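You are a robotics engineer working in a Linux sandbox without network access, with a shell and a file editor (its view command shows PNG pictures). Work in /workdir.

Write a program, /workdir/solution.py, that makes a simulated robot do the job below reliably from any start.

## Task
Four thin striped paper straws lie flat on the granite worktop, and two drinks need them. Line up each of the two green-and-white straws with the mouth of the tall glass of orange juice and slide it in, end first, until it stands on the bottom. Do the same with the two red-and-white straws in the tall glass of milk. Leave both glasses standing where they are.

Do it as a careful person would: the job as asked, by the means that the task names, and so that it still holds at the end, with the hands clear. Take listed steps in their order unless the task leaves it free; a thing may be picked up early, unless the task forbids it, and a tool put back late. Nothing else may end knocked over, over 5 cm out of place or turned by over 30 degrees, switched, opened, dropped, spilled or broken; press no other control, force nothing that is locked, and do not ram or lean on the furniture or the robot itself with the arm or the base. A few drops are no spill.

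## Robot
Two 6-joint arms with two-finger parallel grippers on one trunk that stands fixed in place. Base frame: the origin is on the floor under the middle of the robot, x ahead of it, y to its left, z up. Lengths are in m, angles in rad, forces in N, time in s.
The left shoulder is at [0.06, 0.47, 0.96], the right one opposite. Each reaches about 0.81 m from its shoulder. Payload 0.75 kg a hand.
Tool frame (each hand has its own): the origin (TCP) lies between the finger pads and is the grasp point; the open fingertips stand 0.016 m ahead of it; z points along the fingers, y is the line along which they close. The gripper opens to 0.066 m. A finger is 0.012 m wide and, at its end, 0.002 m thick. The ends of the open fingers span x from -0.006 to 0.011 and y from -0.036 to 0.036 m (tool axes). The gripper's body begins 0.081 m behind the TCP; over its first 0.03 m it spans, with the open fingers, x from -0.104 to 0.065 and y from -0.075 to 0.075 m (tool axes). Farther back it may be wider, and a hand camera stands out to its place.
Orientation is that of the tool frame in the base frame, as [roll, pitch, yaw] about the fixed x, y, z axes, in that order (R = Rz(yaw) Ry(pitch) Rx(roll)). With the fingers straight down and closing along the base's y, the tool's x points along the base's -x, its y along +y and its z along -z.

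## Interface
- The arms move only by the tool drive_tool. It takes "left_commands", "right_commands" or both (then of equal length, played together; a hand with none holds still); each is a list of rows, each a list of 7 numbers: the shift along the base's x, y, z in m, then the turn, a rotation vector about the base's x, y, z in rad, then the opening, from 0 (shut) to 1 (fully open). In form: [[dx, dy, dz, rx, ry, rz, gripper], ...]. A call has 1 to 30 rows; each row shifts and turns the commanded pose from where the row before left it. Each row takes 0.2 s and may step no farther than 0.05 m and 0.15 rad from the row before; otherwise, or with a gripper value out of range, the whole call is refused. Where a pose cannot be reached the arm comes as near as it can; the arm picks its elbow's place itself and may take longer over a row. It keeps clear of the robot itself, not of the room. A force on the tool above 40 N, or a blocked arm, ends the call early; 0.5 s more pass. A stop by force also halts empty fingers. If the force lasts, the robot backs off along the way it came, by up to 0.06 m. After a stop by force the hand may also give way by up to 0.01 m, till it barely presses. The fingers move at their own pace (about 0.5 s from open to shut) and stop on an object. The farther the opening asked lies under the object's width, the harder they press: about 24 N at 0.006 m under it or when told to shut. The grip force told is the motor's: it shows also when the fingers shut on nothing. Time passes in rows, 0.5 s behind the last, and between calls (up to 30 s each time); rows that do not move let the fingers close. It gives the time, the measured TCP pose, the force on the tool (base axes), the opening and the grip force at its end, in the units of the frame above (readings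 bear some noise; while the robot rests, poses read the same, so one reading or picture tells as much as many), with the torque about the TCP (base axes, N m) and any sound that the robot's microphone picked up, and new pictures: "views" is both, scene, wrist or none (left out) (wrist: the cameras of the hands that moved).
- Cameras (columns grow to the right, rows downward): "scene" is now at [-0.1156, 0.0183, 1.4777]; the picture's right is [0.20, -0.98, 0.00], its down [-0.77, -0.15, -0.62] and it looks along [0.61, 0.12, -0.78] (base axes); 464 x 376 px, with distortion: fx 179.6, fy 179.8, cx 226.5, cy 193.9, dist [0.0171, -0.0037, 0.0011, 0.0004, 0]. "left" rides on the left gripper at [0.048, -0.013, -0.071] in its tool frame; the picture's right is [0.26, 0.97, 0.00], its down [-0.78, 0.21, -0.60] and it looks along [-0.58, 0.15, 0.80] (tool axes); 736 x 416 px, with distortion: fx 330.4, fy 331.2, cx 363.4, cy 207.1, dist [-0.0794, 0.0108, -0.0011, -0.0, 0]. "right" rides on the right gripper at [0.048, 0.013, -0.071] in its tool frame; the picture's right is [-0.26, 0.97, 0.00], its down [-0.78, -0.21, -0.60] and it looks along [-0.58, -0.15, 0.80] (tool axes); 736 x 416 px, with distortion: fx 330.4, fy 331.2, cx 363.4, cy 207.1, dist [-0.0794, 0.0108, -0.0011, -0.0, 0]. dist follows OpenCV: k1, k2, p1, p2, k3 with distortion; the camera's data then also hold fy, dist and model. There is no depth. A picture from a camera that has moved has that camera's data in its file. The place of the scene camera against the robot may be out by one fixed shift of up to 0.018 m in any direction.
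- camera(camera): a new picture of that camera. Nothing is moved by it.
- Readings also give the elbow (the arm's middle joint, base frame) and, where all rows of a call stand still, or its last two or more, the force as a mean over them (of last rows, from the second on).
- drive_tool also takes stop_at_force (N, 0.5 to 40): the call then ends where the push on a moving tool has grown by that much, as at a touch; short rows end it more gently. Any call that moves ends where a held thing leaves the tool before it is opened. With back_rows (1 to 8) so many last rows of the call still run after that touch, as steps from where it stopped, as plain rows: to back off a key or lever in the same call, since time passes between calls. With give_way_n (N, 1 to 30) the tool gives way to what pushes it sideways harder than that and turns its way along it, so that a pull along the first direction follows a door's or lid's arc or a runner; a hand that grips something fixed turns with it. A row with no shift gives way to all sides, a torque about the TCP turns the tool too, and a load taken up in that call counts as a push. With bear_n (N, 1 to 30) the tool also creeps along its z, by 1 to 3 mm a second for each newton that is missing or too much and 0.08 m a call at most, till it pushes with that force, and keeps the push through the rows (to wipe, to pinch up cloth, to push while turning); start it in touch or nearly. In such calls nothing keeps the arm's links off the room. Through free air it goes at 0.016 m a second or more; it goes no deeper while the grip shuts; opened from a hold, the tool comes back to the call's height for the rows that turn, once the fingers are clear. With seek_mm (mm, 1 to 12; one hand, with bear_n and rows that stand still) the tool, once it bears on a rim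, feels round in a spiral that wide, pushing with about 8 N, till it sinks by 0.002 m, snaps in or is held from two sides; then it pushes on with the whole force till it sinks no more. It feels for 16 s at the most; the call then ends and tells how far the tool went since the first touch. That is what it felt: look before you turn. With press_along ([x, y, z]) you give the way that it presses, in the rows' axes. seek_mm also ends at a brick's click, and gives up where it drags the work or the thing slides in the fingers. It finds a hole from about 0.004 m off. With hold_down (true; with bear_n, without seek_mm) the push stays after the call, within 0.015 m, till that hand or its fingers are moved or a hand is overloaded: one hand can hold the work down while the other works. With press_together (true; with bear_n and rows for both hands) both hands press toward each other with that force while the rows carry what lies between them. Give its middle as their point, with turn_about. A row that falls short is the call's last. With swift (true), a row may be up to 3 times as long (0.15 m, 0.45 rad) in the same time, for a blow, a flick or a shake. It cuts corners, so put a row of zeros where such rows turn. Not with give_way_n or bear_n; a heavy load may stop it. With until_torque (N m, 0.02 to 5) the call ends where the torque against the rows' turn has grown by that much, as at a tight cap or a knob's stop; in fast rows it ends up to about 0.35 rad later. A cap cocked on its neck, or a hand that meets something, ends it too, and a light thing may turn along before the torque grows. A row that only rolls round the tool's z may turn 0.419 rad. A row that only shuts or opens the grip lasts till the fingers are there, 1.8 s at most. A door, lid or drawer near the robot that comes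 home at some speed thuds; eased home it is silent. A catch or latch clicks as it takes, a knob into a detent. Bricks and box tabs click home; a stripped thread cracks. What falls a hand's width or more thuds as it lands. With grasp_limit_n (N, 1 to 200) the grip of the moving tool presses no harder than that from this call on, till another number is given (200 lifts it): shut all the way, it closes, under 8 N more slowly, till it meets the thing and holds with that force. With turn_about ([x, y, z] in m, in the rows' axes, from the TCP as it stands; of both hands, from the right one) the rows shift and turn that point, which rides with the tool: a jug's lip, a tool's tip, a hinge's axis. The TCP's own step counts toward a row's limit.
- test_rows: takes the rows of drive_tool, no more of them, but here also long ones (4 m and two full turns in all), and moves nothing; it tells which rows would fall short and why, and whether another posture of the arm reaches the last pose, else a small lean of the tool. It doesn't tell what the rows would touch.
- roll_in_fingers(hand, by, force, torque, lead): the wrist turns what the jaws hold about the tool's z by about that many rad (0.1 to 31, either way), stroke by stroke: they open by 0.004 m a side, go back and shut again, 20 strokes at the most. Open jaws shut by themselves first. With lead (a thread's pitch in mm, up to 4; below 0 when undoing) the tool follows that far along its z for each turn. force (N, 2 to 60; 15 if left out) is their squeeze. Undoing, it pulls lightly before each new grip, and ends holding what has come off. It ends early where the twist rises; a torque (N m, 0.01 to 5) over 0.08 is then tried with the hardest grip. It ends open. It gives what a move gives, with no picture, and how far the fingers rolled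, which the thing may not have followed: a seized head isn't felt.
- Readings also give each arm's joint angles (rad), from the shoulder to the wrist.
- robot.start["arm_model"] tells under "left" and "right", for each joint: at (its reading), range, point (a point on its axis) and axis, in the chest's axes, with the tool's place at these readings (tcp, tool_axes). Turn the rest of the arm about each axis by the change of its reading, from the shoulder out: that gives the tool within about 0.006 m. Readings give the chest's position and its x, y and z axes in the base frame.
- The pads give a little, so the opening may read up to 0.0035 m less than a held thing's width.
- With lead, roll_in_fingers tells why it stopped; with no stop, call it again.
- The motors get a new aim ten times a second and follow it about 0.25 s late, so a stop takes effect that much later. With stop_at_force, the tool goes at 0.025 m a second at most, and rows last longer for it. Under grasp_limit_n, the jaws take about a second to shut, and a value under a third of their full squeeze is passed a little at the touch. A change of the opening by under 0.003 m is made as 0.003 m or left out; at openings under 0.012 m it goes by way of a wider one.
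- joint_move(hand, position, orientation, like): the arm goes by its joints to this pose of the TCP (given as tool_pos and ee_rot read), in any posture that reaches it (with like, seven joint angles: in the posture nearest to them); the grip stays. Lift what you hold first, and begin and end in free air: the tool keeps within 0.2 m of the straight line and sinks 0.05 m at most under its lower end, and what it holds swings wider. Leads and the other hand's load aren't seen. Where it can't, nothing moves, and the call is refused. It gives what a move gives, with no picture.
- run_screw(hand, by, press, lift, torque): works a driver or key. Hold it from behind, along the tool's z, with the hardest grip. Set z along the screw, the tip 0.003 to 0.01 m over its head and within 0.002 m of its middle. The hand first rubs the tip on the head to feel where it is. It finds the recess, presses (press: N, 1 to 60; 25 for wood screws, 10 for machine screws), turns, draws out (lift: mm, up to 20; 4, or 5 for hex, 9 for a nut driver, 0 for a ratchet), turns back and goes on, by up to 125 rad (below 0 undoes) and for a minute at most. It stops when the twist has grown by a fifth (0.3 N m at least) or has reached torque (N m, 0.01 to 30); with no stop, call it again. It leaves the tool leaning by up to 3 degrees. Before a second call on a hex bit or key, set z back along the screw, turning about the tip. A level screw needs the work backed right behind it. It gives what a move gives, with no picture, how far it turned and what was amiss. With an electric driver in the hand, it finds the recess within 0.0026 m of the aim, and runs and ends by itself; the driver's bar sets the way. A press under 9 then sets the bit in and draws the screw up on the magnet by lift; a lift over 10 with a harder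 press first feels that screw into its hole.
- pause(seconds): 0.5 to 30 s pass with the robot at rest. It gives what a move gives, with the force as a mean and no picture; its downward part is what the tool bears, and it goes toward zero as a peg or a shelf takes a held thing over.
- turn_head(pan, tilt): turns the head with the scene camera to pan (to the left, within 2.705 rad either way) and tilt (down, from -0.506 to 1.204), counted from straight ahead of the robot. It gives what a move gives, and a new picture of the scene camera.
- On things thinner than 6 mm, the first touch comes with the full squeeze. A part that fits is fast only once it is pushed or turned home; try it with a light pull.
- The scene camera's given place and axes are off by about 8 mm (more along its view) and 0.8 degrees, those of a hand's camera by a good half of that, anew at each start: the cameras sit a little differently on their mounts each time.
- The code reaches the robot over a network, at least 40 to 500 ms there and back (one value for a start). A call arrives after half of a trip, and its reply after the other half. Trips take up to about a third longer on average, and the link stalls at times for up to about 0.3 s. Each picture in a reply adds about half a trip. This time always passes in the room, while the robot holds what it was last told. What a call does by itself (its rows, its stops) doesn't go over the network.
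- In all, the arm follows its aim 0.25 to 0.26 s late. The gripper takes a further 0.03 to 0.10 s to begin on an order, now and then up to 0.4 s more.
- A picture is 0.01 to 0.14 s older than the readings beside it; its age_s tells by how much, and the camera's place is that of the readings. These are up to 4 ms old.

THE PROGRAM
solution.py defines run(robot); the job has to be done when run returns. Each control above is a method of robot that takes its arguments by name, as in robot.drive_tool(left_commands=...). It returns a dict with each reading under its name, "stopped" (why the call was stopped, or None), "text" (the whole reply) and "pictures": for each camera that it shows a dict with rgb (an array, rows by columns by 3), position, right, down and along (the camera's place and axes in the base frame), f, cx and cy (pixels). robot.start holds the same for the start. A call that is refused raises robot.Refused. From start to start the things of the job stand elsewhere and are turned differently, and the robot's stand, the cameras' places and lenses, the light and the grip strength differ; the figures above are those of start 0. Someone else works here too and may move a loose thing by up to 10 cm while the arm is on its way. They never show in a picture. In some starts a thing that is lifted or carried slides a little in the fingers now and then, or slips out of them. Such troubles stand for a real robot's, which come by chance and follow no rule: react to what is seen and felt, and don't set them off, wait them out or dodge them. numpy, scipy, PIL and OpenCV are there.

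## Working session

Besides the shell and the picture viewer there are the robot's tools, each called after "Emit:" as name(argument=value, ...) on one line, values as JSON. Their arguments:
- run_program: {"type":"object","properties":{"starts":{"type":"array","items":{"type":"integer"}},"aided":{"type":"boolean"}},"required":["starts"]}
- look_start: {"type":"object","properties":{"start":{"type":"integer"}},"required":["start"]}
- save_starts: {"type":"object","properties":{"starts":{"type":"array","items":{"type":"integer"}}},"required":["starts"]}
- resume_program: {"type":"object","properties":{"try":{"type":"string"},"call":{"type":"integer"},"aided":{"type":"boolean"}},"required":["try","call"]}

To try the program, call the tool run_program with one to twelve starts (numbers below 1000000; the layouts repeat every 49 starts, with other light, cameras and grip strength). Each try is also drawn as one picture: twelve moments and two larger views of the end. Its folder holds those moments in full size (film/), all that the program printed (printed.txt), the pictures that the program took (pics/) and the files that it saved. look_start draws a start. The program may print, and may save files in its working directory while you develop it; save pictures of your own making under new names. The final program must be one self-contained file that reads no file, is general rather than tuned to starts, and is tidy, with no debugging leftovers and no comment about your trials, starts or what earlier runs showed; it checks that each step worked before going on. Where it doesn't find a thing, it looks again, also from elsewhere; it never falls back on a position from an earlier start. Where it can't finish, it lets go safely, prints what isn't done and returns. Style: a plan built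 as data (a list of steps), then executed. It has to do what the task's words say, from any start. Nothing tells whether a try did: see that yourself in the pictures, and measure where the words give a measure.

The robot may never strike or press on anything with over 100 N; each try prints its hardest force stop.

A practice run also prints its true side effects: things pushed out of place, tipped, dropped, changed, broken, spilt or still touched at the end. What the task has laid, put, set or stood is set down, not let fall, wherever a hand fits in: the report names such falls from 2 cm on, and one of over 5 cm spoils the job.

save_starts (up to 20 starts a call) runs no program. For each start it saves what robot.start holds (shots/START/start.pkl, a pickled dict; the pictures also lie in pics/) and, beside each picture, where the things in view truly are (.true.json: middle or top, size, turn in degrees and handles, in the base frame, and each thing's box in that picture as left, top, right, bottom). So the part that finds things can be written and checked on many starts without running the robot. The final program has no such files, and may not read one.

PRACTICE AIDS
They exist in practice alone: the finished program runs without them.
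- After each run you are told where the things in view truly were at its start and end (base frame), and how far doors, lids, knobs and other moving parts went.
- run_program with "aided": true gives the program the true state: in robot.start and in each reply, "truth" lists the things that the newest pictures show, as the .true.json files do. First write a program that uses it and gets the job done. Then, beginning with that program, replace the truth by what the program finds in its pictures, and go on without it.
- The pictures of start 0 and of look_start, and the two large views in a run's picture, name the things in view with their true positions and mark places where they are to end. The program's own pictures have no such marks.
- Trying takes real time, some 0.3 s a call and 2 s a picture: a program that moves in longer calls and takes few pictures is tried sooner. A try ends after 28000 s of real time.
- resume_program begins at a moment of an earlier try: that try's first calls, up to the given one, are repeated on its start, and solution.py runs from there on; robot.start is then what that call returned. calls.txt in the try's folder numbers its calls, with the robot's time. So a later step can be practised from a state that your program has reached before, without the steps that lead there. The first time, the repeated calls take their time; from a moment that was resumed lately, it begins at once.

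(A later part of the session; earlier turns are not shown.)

Emit:
run_program(starts=[8,21,22,27,28,42,7,48,31,35], aided=true)

```text
start 8: the program ran to its end; ended at 571 s after 365 calls; force stops 0; side effects: none; picture: runs/041_start8/film.png
truly, at the start (base frame, m): paper straw middle [0.508, 0.178, 0.903], turned -98.0 degrees; glass top [0.619, 0.117, 0.914], turned -104.0 degrees; paper straw middle [0.402, 0.104, 0.903], turned -122.0 degrees; paper straw middle [0.537, -0.185, 0.903], turned 66.0 degrees; glass top [0.513, -0.029, 0.914], turned 175.0 degrees; paper straw middle [0.633, -0.127, 0.903], turned -76.0 degrees; tall glass middle [0.513, -0.029, 0.975], turned 175.0 degrees; tall glass middle [0.619, 0.117, 0.975], turned -104.0 degrees; top island storage unit drawer middle [0.502, -0.12, 0.78], slid to 0.0 (shut 0.0, open 0.475); dial middle [0.61, -0.33, 0.948], turned to 0.0 degrees (shut 0.0, open 355.0)
truly, at the end (base frame, m): paper straw middle [0.6, 0.12, 1.011], turned 22.0 degrees; glass top [0.619, 0.117, 0.914], turned -104.0 degrees; paper straw middle [0.633, 0.11, 1.01], turned -8.0 degrees; paper straw middle [0.528, -0.021, 1.011], turned -156.0 degrees; glass top [0.513, -0.029, 0.914], turned 175.0 degrees; paper straw middle [0.641, -0.125, 0.903], turned -74.0 degrees
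truly, parts that move: top island storage unit drawer slides from 0 (shut) to 475 (open) mm: 0 at the start, 0 to 0 on the way, 0 at the end; dial turns from 0 (shut) to 355 (open) degrees: 0 at the start, 0 to 0 on the way, 0 at the end; kitchen scale tare button slides from 0 (shut) to 2 (open) mm: -0 at the start, -0 to -0 on the way, -0 at the end; second island storage unit drawer slides from 0 (shut) to 475 (open) mm: 0 at the start, 0 to 0 on the way, 0 at the end; peeler swivel turns from -30 (shut) to 30 (open) degrees: 18.7 at the start, 18.7 to 18.7 on the way, 18.7 at the end; third island storage unit drawer slides from 0 (shut) to 475 (open) mm: 0 at the start, 0 to 0 on the way, 0 at the end
stand red straw 2 in the milk: the straw did not come up with the fingers
stand red straw 2 in the milk: the straw did not come up with the fingers
stand red straw 2 in the milk: the straw is not where it was
stand red straw 2 in the milk: no red straw is within reach
stand red straw 2 in the milk: no red straw is within reach
stand red straw 2 in the milk: no red straw is within reach
stand red straw 2 in the milk: no red straw is within reach
stand red straw 2 in the milk: no red straw is within reach
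not done: stand red straw 2 in the milk
see both red straws in the milk: no red straw is within reach
see both red straws in the milk: no red straw is within reach
see both red straws in the milk: no red straw is within reach
see both red straws in the milk: no red straw is within reach
see both red straws in the milk: no red straw is within reach
see both red straws in the milk: no red straw is within reach
see both red straws in the milk: no red straw is within reach
see both red straws in the milk: no red straw is within reach
not done: see both red straws in the milk

start 21: the program ran to its end; ended at 388 s after 286 calls; force stops 0; side effects: none; picture: runs/041_start21/film.png
truly, at the start (base frame, m): paper straw middle [0.514, 0.031, 0.903], turned 4.0 degrees; glass top [0.636, -0.097, 0.914], turned -30.0 degrees; paper straw middle [0.325, 0.118, 0.903], turned 76.0 degrees; paper straw middle [0.347, -0.122, 0.903], turned 88.0 degrees; glass top [0.434, -0.08, 0.914], turned -132.0 degrees; paper straw middle [0.583, -0.308, 0.903], turned -170.0 degrees; tall glass middle [0.434, -0.08, 0.975], turned -132.0 degrees; tall glass middle [0.636, -0.097, 0.975], turned -30.0 degrees; top island storage unit drawer middle [0.502, -0.22, 0.78], slid to 0.0 (shut 0.0, open 0.475); dial middle [0.61, -0.43, 0.948], turned to 0.0 degrees (shut 0.0, open 355.0); kitchen timer middle [0.61, -0.43, 0.917], turned -80.0 degrees
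truly, at the end (base frame, m): paper straw middle [0.625, -0.094, 1.008], turned -41.0 degrees; glass top [0.636, -0.097, 0.914], turned -30.0 degrees; paper straw middle [0.642, -0.089, 1.007], turned -145.0 degrees; paper straw middle [0.421, -0.087, 1.009], turned -10.0 degrees; glass top [0.434, -0.08, 0.914], turned -132.0 degrees; paper straw middle [0.447, -0.069, 1.011], turned 32.0 degrees
truly, parts that move: top island storage unit drawer slides from 0 (shut) to 475 (open) mm: 0 at the start, 0 to 0 on the way, 0 at the end; dial turns from 0 (shut) to 355 (open) degrees: 0 at the start, 0 to 0 on the way, 0 at the end; kitchen scale tare button slides from 0 (shut) to 2 (open) mm: -0 at the start, -0 to -0 on the way, -0 at the end; second island storage unit drawer slides from 0 (shut) to 475 (open) mm: 0 at the start, 0 to 0 on the way, 0 at the end; right island crockery cupboard door turns from 0 (shut) to 108 (open) degrees: 0 at the start, 0 to 0 on the way, 0 at the end; peeler swivel turns from -30 (shut) to 30 (open) degrees: 18.7 at the start, 18.7 to 18.7 on the way, 18.7 at the end; third island storage unit drawer slides from 0 (shut) to 475 (open) mm: 0 at the start, 0 to 0 on the way, 0 at the end

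start 22: the program ran to its end; ended at 476 s after 342 calls; force stops 0; side effects: none; picture: runs/041_start22/film.png
truly, at the start (base frame, m): paper straw middle [0.48, 0.318, 0.903], turned -97.0 degrees; glass top [0.62, 0.219, 0.914], turned 106.0 degrees; paper straw middle [0.406, 0.313, 0.903], turned -94.0 degrees; paper straw middle [0.401, 0.006, 0.903], turned -69.0 degrees; glass top [0.586, 0.051, 0.914], turned -117.0 degrees; paper straw middle [0.614, -0.157, 0.903], turned 133.0 degrees; tall glass middle [0.586, 0.051, 0.975], turned -117.0 degrees; tall glass middle [0.62, 0.219, 0.975], turned 106.0 degrees; top island storage unit drawer middle [0.502, -0.07, 0.78], slid to 0.0 (shut 0.0, open 0.475); dial middle [0.61, -0.28, 0.948], turned to 0.0 degrees (shut 0.0, open 355.0); kitchen timer middle [0.61, -0.28, 0.917], turned -80.0 degrees
truly, at the end (base frame, m): paper straw middle [0.631, 0.208, 1.01], turned -40.0 degrees; glass top [0.62, 0.219, 0.914], turned 106.0 degrees; paper straw middle [0.618, 0.233, 1.009], turned 63.0 degrees; paper straw middle [0.602, 0.044, 1.011], turned 161.0 degrees; glass top [0.586, 0.051, 0.914], turned -117.0 degrees; paper straw middle [0.594, 0.058, 1.008], turned 29.0 degrees
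truly, parts that move: top island storage unit drawer slides from 0 (shut) to 475 (open) mm: 0 at the start, 0 to 0 on the way, 0 at the end; dial turns from 0 (shut) to 355 (open) degrees: 0 at the start, 0 to 0 on the way, 0 at the end; kitchen scale tare button slides from 0 (shut) to 2 (open) mm: -0 at the start, -0 to -0 on the way, -0 at the end; peeler swivel turns from -30 (shut) to 30 (open) degrees: 18.7 at the start, 18.7 to 18.7 on the way, 18.7 at the end; second island storage unit drawer slides from 0 (shut) to 475 (open) mm: 0 at the start, 0 to 0 on the way, 0 at the end; third island storage unit drawer slides from 0 (shut) to 475 (open) mm: 0 at the start, 0 to 0 on the way, 0 at the end
stand red straw 2 in the milk: the straw is not seen in the fingers

start 27: the program ran to its end; ended at 504 s after 315 calls; force stops 0; side effects: none; picture: runs/041_start27/film.png
truly, at the start (base frame, m): paper straw middle [0.532, 0.154, 0.903], turned -176.0 degrees; glass top [0.469, 0.094, 0.914], turned -169.0 degrees; paper straw middle [0.323, 0.222, 0.903], turned 111.0 degrees; paper straw middle [0.293, -0.123, 0.903], turned 102.0 degrees; glass top [0.512, 0.003, 0.914], turned -170.0 degrees; paper straw middle [0.432, -0.281, 0.903], turned 94.0 degrees; tall glass middle [0.469, 0.094, 0.975], turned -169.0 degrees; tall glass middle [0.512, 0.003, 0.975], turned -170.0 degrees; top island storage unit drawer middle [0.502, -0.12, 0.78], slid to 0.0 (shut 0.0, open 0.475); dial middle [0.61, -0.33, 0.948], turned to 0.0 degrees (shut 0.0, open 355.0)
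truly, at the end (base frame, m): paper straw middle [0.459, 0.082, 1.009], turned 81.0 degrees; glass top [0.469, 0.094, 0.914], turned -169.0 degrees; paper straw middle [0.485, 0.092, 1.011], turned -6.0 degrees; paper straw middle [0.516, -0.01, 1.009], turned 131.0 degrees; glass top [0.512, 0.003, 0.914], turned -170.0 degrees; paper straw middle [0.521, 0.016, 1.01], turned 61.0 degrees
truly, parts that move: top island storage unit drawer slides from 0 (shut) to 475 (open) mm: 0 at the start, 0 to 0 on the way, 0 at the end; dial turns from 0 (shut) to 355 (open) degrees: 0 at the start, 0 to 0 on the way, 0 at the end; kitchen scale tare button slides from 0 (shut) to 2 (open) mm: -0 at the start, -0 to -0 on the way, -0 at the end; right island crockery cupboard door turns from 0 (shut) to 108 (open) degrees: 0 at the start, 0 to 0 on the way, 0 at the end; peeler swivel turns from -30 (shut) to 30 (open) degrees: 18.7 at the start, 18.7 to 18.7 on the way, 18.7 at the end; second island storage unit drawer slides from 0 (shut) to 475 (open) mm: 0 at the start, 0 to 0 on the way, 0 at the end; third island storage unit drawer slides from 0 (shut) to 475 (open) mm: 0 at the start, 0 to 0 on the way, 0 at the end

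start 28: the program ran to its end; ended at 453 s after 322 calls; force stops 0; side effects: none; picture: runs/041_start28/film.png
truly, at the start (base frame, m): paper straw middle [0.489, 0.232, 0.903], turned -156.0 degrees; glass top [0.414, 0.089, 0.914], turned -156.0 degrees; paper straw middle [0.306, 0.191, 0.903], turned 111.0 degrees; paper straw middle [0.468, -0.005, 0.903], turned -2.0 degrees; glass top [0.616, -0.014, 0.914], turned 101.0 degrees; paper straw middle [0.478, -0.232, 0.903], turned -146.0 degrees; tall glass middle [0.414, 0.089, 0.975], turned -156.0 degrees; tall glass middle [0.616, -0.014, 0.975], turned 101.0 degrees; top island storage unit drawer middle [0.502, -0.12, 0.78], slid to 0.0 (shut 0.0, open 0.475); dial middle [0.61, -0.33, 0.948], turned to 0.0 degrees (shut 0.0, open 355.0); kitchen timer middle [0.61, -0.33, 0.917], turned -80.0 degrees
truly, at the end (base frame, m): paper straw middle [0.402, 0.08, 1.009], turned 66.0 degrees; glass top [0.414, 0.089, 0.914], turned -156.0 degrees; paper straw middle [0.428, 0.083, 1.01], turned -17.0 degrees; paper straw middle [0.604, -0.023, 1.009], turned 71.0 degrees; glass top [0.616, -0.014, 0.914], turned 101.0 degrees; paper straw middle [0.633, -0.013, 1.011], turned 10.0 degrees
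truly, parts that move: top island storage unit drawer slides from 0 (shut) to 475 (open) mm: 0 at the start, 0 to 0 on the way, 0 at the end; dial turns from 0 (shut) to 355 (open) degrees: 0 at the start, 0 to 0 on the way, 0 at the end; kitchen scale tare button slides from 0 (shut) to 2 (open) mm: -0 at the start, -0 to -0 on the way, -0 at the end; right island crockery cupboard door turns from 0 (shut) to 108 (open) degrees: 0 at the start, 0 to 0 on the way, 0 at the end; second island storage unit drawer slides from 0 (shut) to 475 (open) mm: 0 at the start, 0 to 0 on the way, 0 at the end; peeler swivel turns from -30 (shut) to 30 (open) degrees: 18.7 at the start, 18.7 to 18.7 on the way, 18.7 at the end

start 42: the program ran to its end; ended at 519 s after 407 calls; force stops 0; side effects: none; picture: runs/041_start42/film.png
truly, at the start (base frame, m): paper straw middle [0.56, 0.241, 0.903], turned 174.0 degrees; glass top [0.577, 0.039, 0.914], turned -4.0 degrees; paper straw middle [0.362, 0.089, 0.903], turned -159.0 degrees; paper straw middle [0.465, -0.227, 0.903], turned -2.0 degrees; glass top [0.427, -0.12, 0.914], turned -119.0 degrees; paper straw middle [0.5, -0.18, 0.903], turned 0.0 degrees; tall glass middle [0.427, -0.12, 0.975], turned -119.0 degrees; tall glass middle [0.577, 0.039, 0.975], turned -4.0 degrees; banana peel middle [0.682, 0.484, 0.936], turned -90.0 degrees; top island storage unit drawer middle [0.502, -0.12, 0.78], slid to 0.0 (shut 0.0, open 0.475); top island utensil unit drawer middle [0.503, 0.98, 0.78], slid to 0.0 (shut 0.0, open 0.475); dial middle [0.61, -0.33, 0.948], turned to 0.0 degrees (shut 0.0, open 355.0); carrot middle [0.769, 0.716, 0.914], turned 164.0 degrees; carrot end middle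 [0.757, 0.678, 0.91], turned -93.0 degrees
truly, at the end (base frame, m): paper straw middle [0.571, 0.052, 1.009], turned 81.0 degrees; glass top [0.577, 0.039, 0.914], turned -4.0 degrees; paper straw middle [0.591, 0.031, 1.01], turned -21.0 degrees; paper straw middle [0.442, -0.113, 1.011], turned 16.0 degrees; glass top [0.427, -0.12, 0.914], turned -119.0 degrees; paper straw middle [0.426, -0.131, 1.008], turned -73.0 degrees
truly, parts that move: top island storage unit drawer slides from 0 (shut) to 475 (open) mm: 0 at the start, 0 to 0 on the way, 0 at the end; top island utensil unit drawer slides from 0 (shut) to 475 (open) mm: 0 at the start, 0 to 0 on the way, 0 at the end; dial turns from 0 (shut) to 355 (open) degrees: 0 at the start, 0 to 0 on the way, 0 at the end; kitchen scale tare button slides from 0 (shut) to 2 (open) mm: -0 at the start, -0 to -0 on the way, -0 at the end; second island storage unit drawer slides from 0 (shut) to 475 (open) mm: 0 at the start, 0 to 0 on the way, 0 at the end; peeler swivel turns from -30 (shut) to 30 (open) degrees: 18.7 at the start, 18.7 to 18.7 on the way, 18.7 at the end

start 7: the program ran to its end; ended at 426 s after 333 calls; force stops 0; side effects: none; picture: runs/041_start7/film.png
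truly, at the start (base frame, m): paper straw middle [0.429, 0.18, 0.903], turned -178.0 degrees; glass top [0.588, 0.021, 0.914], turned -62.0 degrees; paper straw middle [0.358, 0.103, 0.903], turned 13.0 degrees; paper straw middle [0.387, -0.214, 0.903], turned -43.0 degrees; glass top [0.651, -0.082, 0.914], turned 148.0 degrees; paper straw middle [0.633, -0.241, 0.903], turned 81.0 degrees; tall glass middle [0.588, 0.021, 0.975], turned -62.0 degrees; top island storage unit drawer middle [0.502, -0.22, 0.78], slid to 0.0 (shut 0.0, open 0.475); tall glass middle [0.651, -0.082, 0.975], turned 148.0 degrees; dial middle [0.61, -0.43, 0.948], turned to 0.0 degrees (shut 0.0, open 355.0); kitchen timer middle [0.61, -0.43, 0.917], turned -80.0 degrees
truly, at the end (base frame, m): paper straw middle [0.572, 0.018, 1.01], turned -138.0 degrees; glass top [0.588, 0.021, 0.914], turned -62.0 degrees; paper straw middle [0.602, 0.013, 1.01], turned 161.0 degrees; paper straw middle [0.663, -0.072, 1.01], turned -124.0 degrees; glass top [0.651, -0.082, 0.914], turned 148.0 degrees; paper straw middle [0.66, -0.093, 1.01], turned 143.0 degrees
truly, parts that move: top island storage unit drawer slides from 0 (shut) to 475 (open) mm: 0 at the start, 0 to 0 on the way, 0 at the end; dial turns from 0 (shut) to 355 (open) degrees: 0 at the start, 0 to 0 on the way, 0 at the end; kitchen scale tare button slides from 0 (shut) to 2 (open) mm: -0 at the start, -0 to -0 on the way, -0 at the end; right island crockery cupboard door turns from 0 (shut) to 108 (open) degrees: 0 at the start, 0 to 0 on the way, 0 at the end; peeler swivel turns from -30 (shut) to 30 (open) degrees: 18.7 at the start, 18.7 to 18.7 on the way, 18.7 at the end; second island storage unit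 drawer slides from 0 (shut) to 475 (open) mm: 0 at the start, 0 to 0 on the way, 0 at the end

start 48: the program ran to its end; ended at 509 s after 416 calls; force stops 0; side effects: none; picture: runs/041_start48/film.png
truly, at the start (base frame, m): paper straw middle [0.552, 0.19, 0.903], turned 23.0 degrees; glass top [0.526, 0.045, 0.914], turned -93.0 degrees; paper straw middle [0.356, 0.285, 0.903], turned -140.0 degrees; paper straw middle [0.437, 0.019, 0.903], turned -82.0 degrees; glass top [0.538, -0.115, 0.914], turned -5.0 degrees; paper straw middle [0.452, -0.276, 0.903], turned -120.0 degrees; tall glass middle [0.538, -0.115, 0.975], turned -5.0 degrees; tall glass middle [0.526, 0.045, 0.975], turned -93.0 degrees; top island storage unit drawer middle [0.502, -0.12, 0.78], slid to 0.0 (shut 0.0, open 0.475); dial middle [0.61, -0.33, 0.948], turned to 0.0 degrees (shut 0.0, open 355.0)
truly, at the end (base frame, m): paper straw middle [0.516, 0.035, 1.01], turned 60.0 degrees; glass top [0.526, 0.045, 0.914], turned -93.0 degrees; paper straw middle [0.54, 0.035, 1.011], turned -25.0 degrees; paper straw middle [0.523, -0.117, 1.009], turned -34.0 degrees; glass top [0.538, -0.115, 0.914], turned -5.0 degrees; paper straw middle [0.55, -0.104, 1.011], turned 47.0 degrees
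truly, parts that move: top island storage unit drawer slides from 0 (shut) to 475 (open) mm: 0 at the start, 0 to 0 on the way, 0 at the end; dial turns from 0 (shut) to 355 (open) degrees: 0 at the start, 0 to 0 on the way, 0 at the end; kitchen scale tare button slides from 0 (shut) to 2 (open) mm: -0 at the start, -0 to -0 on the way, -0 at the end; right island crockery cupboard door turns from 0 (shut) to 108 (open) degrees: 0 at the start, 0 to 0 on the way, 0 at the end; second island storage unit drawer slides from 0 (shut) to 475 (open) mm: 0 at the start, 0 to 0 on the way, 0 at the end

start 31: the program ran to its end; ended at 376 s after 269 calls; force stops 0; side effects: none; picture: runs/041_start31/film.png
truly, at the start (base frame, m): paper straw middle [0.511, 0.231, 0.903], turned 114.0 degrees; glass top [0.675, 0.147, 0.914], turned 27.0 degrees; paper straw middle [0.515, 0.057, 0.903], turned 39.0 degrees; paper straw middle [0.46, -0.119, 0.903], turned -38.0 degrees; glass top [0.658, -0.026, 0.914], turned -91.0 degrees; paper straw middle [0.596, -0.235, 0.903], turned 11.0 degrees; tall glass middle [0.675, 0.147, 0.975], turned 27.0 degrees; tall glass middle [0.658, -0.026, 0.975], turned -91.0 degrees
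truly, at the end (base frame, m): paper straw middle [0.69, 0.141, 1.01], turned -1.0 degrees; glass top [0.675, 0.147, 0.914], turned 27.0 degrees; paper straw middle [0.663, 0.136, 1.01], turned 72.0 degrees; paper straw middle [0.673, -0.021, 1.01], turned -178.0 degrees; glass top [0.658, -0.026, 0.914], turned -91.0 degrees; paper straw middle [0.641, -0.032, 1.011], turned -2.0 degrees
truly, parts that move: dial turns from 0 (shut) to 355 (open) degrees: 0 at the start, 0 to 0 on the way, 0 at the end; right island crockery cupboard door turns from 0 (shut) to 108 (open) degrees: 0 at the start, 0 to 0 on the way, 0 at the end; top island storage unit drawer slides from 0 (shut) to 475 (open) mm: 0 at the start, 0 to 0 on the way, 0 at the end; peeler swivel turns from -30 (shut) to 30 (open) degrees: 18.7 at the start, 18.7 to 18.7 on the way, 18.7 at the end; second island storage unit drawer slides from 0 (shut) to 475 (open) mm: 0 at the start, 0 to 0 on the way, 0 at the end; kitchen scale tare button slides from 0 (shut) to 2 (open) mm: -0 at the start, -0 to -0 on the way, -0 at the end

start 35: the program ran to its end; ended at 382 s after 289 calls; force stops 0; side effects: none; picture: runs/041_start35/film.png
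truly, at the start (base frame, m): paper straw middle [0.588, 0.199, 0.903], turned -179.0 degrees; glass top [0.612, 0.133, 0.914], turned 91.0 degrees; paper straw middle [0.41, 0.191, 0.903], turned 70.0 degrees; paper straw middle [0.409, -0.012, 0.903], turned -66.0 degrees; glass top [0.603, 0.004, 0.914], turned 1.0 degrees; paper straw middle [0.479, -0.21, 0.903], turned 111.0 degrees; tall glass middle [0.603, 0.004, 0.975], turned 1.0 degrees; tall glass middle [0.612, 0.133, 0.975], turned 91.0 degrees; top island storage unit drawer middle [0.552, -0.07, 0.78], slid to 0.0 (shut 0.0, open 0.475)
truly, at the end (base frame, m): paper straw middle [0.6, 0.123, 1.01], turned -115.0 degrees; glass top [0.612, 0.133, 0.914], turned 91.0 degrees; paper straw middle [0.627, 0.126, 1.011], turned 166.0 degrees; paper straw middle [0.618, -0.004, 1.011], turned 162.0 degrees; glass top [0.603, 0.004, 0.914], turned 1.0 degrees; paper straw middle [0.592, -0.005, 1.009], turned -113.0 degrees
truly, parts that move: top island storage unit drawer slides from 0 (shut) to 475 (open) mm: 0 at the start, 0 to 0 on the way, 0 at the end; dial turns from 0 (shut) to 355 (open) degrees: 0 at the start, 0 to 0 on the way, 0 at the end; kitchen scale tare button slides from 0 (shut) to 2 (open) mm: -0 at the start, -0 to -0 on the way, -0 at the end; second island storage unit drawer slides from 0 (shut) to 475 (open) mm: 0 at the start, 0 to 0 on the way, 0 at the end; peeler swivel turns from -30 (shut) to 30 (open) degrees: 18.7 at the start, 18.7 to 18.7 on the way, 18.7 at the end; third island storage unit drawer slides from 0 (shut) to 475 (open) mm: 0 at the start, 0 to 0 on the way, 0 at the end
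```

```bash
cd /workdir; grep -n "PRINT\|grasp (\|grasp None\|PINCH\|sight\|find_lying" runs/041_start8/dev.txt | cut -c1-330 | head -70
```

```text
32:  62.5    find_lying [6, 8, 10, 13, 15, 19, 21, 23, 26, 28] green -> [[[0.3482, 0.0215, 0.903], [0.4518, 0.189, 0.903]], [[0.4925, 0.0832, 0.903], [0.5183, 0.2785, 0.903]]]
33:  62.5    find_lying [6, 8, 10, 13, 15, 19, 21, 23, 26, 28] red -> [[[0.6584, -0.2194, 0.903], [0.6089, -0.0287, 0.903]], [[0.4988, -0.2734, 0.903], [0.5766, -0.0924, 0.903]]]
44:  75.4    grasp ('left', np.float64(0.0), array([0.3598, 0.0402, 0.916 ]), array([ 0., -0., -1.]), [[0.022, 0.0, 0.013], [-0.175, 0.0, 0.013]])
45:  75.4 PINCH ['green']
52:  81.7    sight [[-0.4, -0.2, 0.0], [0.2, -0.6, 0.0]] shift [-0.3 -0.3  0. ]
56:  82.9    sight [[-0.4, -2.5, 0.0], [-1.7, -1.7, 0.0]] shift [-0.5 -2.4  0. ]
158: 152.7    grasp ('left', np.float64(0.47), array([0.5154, 0.2567, 0.916 ]), array([-0.,  0., -1.]), [[0.022, 0.0, 0.013], [-0.175, 0.0, 0.013]])
159: 152.7 PINCH ['green']
165: 158.0    sight [[-0.3, -0.1, 0.0], [0.4, -0.2, 0.0]] shift [ 0.4 -0.1  0. ]
170: 159.4    sight [[0.4, 0.0, 0.0], [0.1, 0.1, 0.0]] shift [0.2 0.1 0. ]
283: 227.6    grasp ('right', np.float64(0.0), array([ 0.5075, -0.2532,  0.916 ]), array([ 0., -0., -1.]), [[0.022, -0.0, 0.013], [-0.175, -0.0, 0.013]])
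284: 227.6 PINCH ['red']
291: 232.3    sight [[0.4, 0.4, 0.0], [0.4, 0.4, 0.0]] shift [0.4 0.4 0. ]
299: 234.7    sight [[0.2, 0.8, 0.0], [0.6, 0.6, 0.0]] shift [0.2 0.8 0. ]
421: 295.6    grasp ('right', np.float64(19.64), array([ 0.6476, -0.1969,  0.915 ]), array([ 0.2548,  0.4195, -0.8713]), [[0.0274, -0.0, 0.0038], [-0.1577, -0.0, 0.0711]])
422: 295.6 PINCH ['red']
430: 301.8    sight [[-0.5, 1.4, 0.0], [0.3, 1.6, 0.0]] shift [-0.4  1.4  0. ]
437: 303.3    sight [[0.4, 0.1, 0.0], [-0.0, 0.0, 0.0]] shift [0.3 0.1 0. ]
500: 344.9 PRINT stand red straw 2 in the milk: the straw did not come up with the fingers
510: 352.4    grasp ('right', np.float64(22.64), array([ 0.6476, -0.1969,  0.915 ]), array([ 0.2548,  0.4195, -0.8713]), [[0.0274, -0.0, 0.0038], [-0.1577, -0.0, 0.0711]])
511: 352.4 PINCH ['red']
519: 359.1    sight [[4.2, 2.2, 0.0], [4.6, 2.3, 0.0]] shift [4.3 2.2 0. ]
528: 361.4    sight [[0.2, 0.2, 0.0], [-0.3, 0.1, 0.0]] shift [0.1 0.2 0. ]
604: 414.2 PRINT stand red straw 2 in the milk: the straw did not come up with the fingers
614: 421.8    grasp ('right', np.float64(25.64), array([ 0.6476, -0.1969,  0.915 ]), array([ 0.2548,  0.4195, -0.8713]), [[0.0274, -0.0, 0.0038], [-0.1577, -0.0, 0.0711]])
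615: 421.8 PINCH ['red']
623: 427.8    find_lying [312] red -> [[[0.6691, -0.2158, 0.903], [0.6149, -0.0264, 0.903]]]
624: 427.8 PRINT stand red straw 2 in the milk: the straw is not where it was
631: 432.5    grasp None
632: 432.5 PRINT stand red straw 2 in the milk: no red straw is within reach
638: 432.5    grasp None
639: 432.5 PRINT stand red straw 2 in the milk: no red straw is within reach
645: 432.5    grasp None
646: 432.5 PRINT stand red straw 2 in the milk: no red straw is within reach
652: 432.5    grasp None
653: 432.5 PRINT stand red straw 2 in the milk: no red straw is within reach
659: 432.5    grasp None
660: 432.5 PRINT stand red straw 2 in the milk: no red straw is within reach
663: 432.5 PRINT not done: stand red straw 2 in the milk
700: 454.0    grasp None
701: 454.0 PRINT see both red straws in the milk: no red straw is within reach
724: 471.7    grasp None
725: 471.7 PRINT see both red straws in the milk: no red straw is within reach
748: 488.9    grasp None
749: 488.9 PRINT see both red straws in the milk: no red straw is within reach
772: 505.4    grasp None
773: 505.4 PRINT see both red straws in the milk: no red straw is within reach
796: 521.4    grasp None
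797: 521.4 PRINT see both red straws in the milk: no red straw is within reach
820: 537.8    grasp None
821: 537.8 PRINT see both red straws in the milk: no red straw is within reach
844: 555.0    grasp None
845: 555.0 PRINT see both red straws in the milk: no red straw is within reach
868: 570.6    grasp None
869: 570.6 PRINT see both red straws in the milk: no red straw is within reach
872: 570.6 PRINT not done: see both red straws in the milk
```

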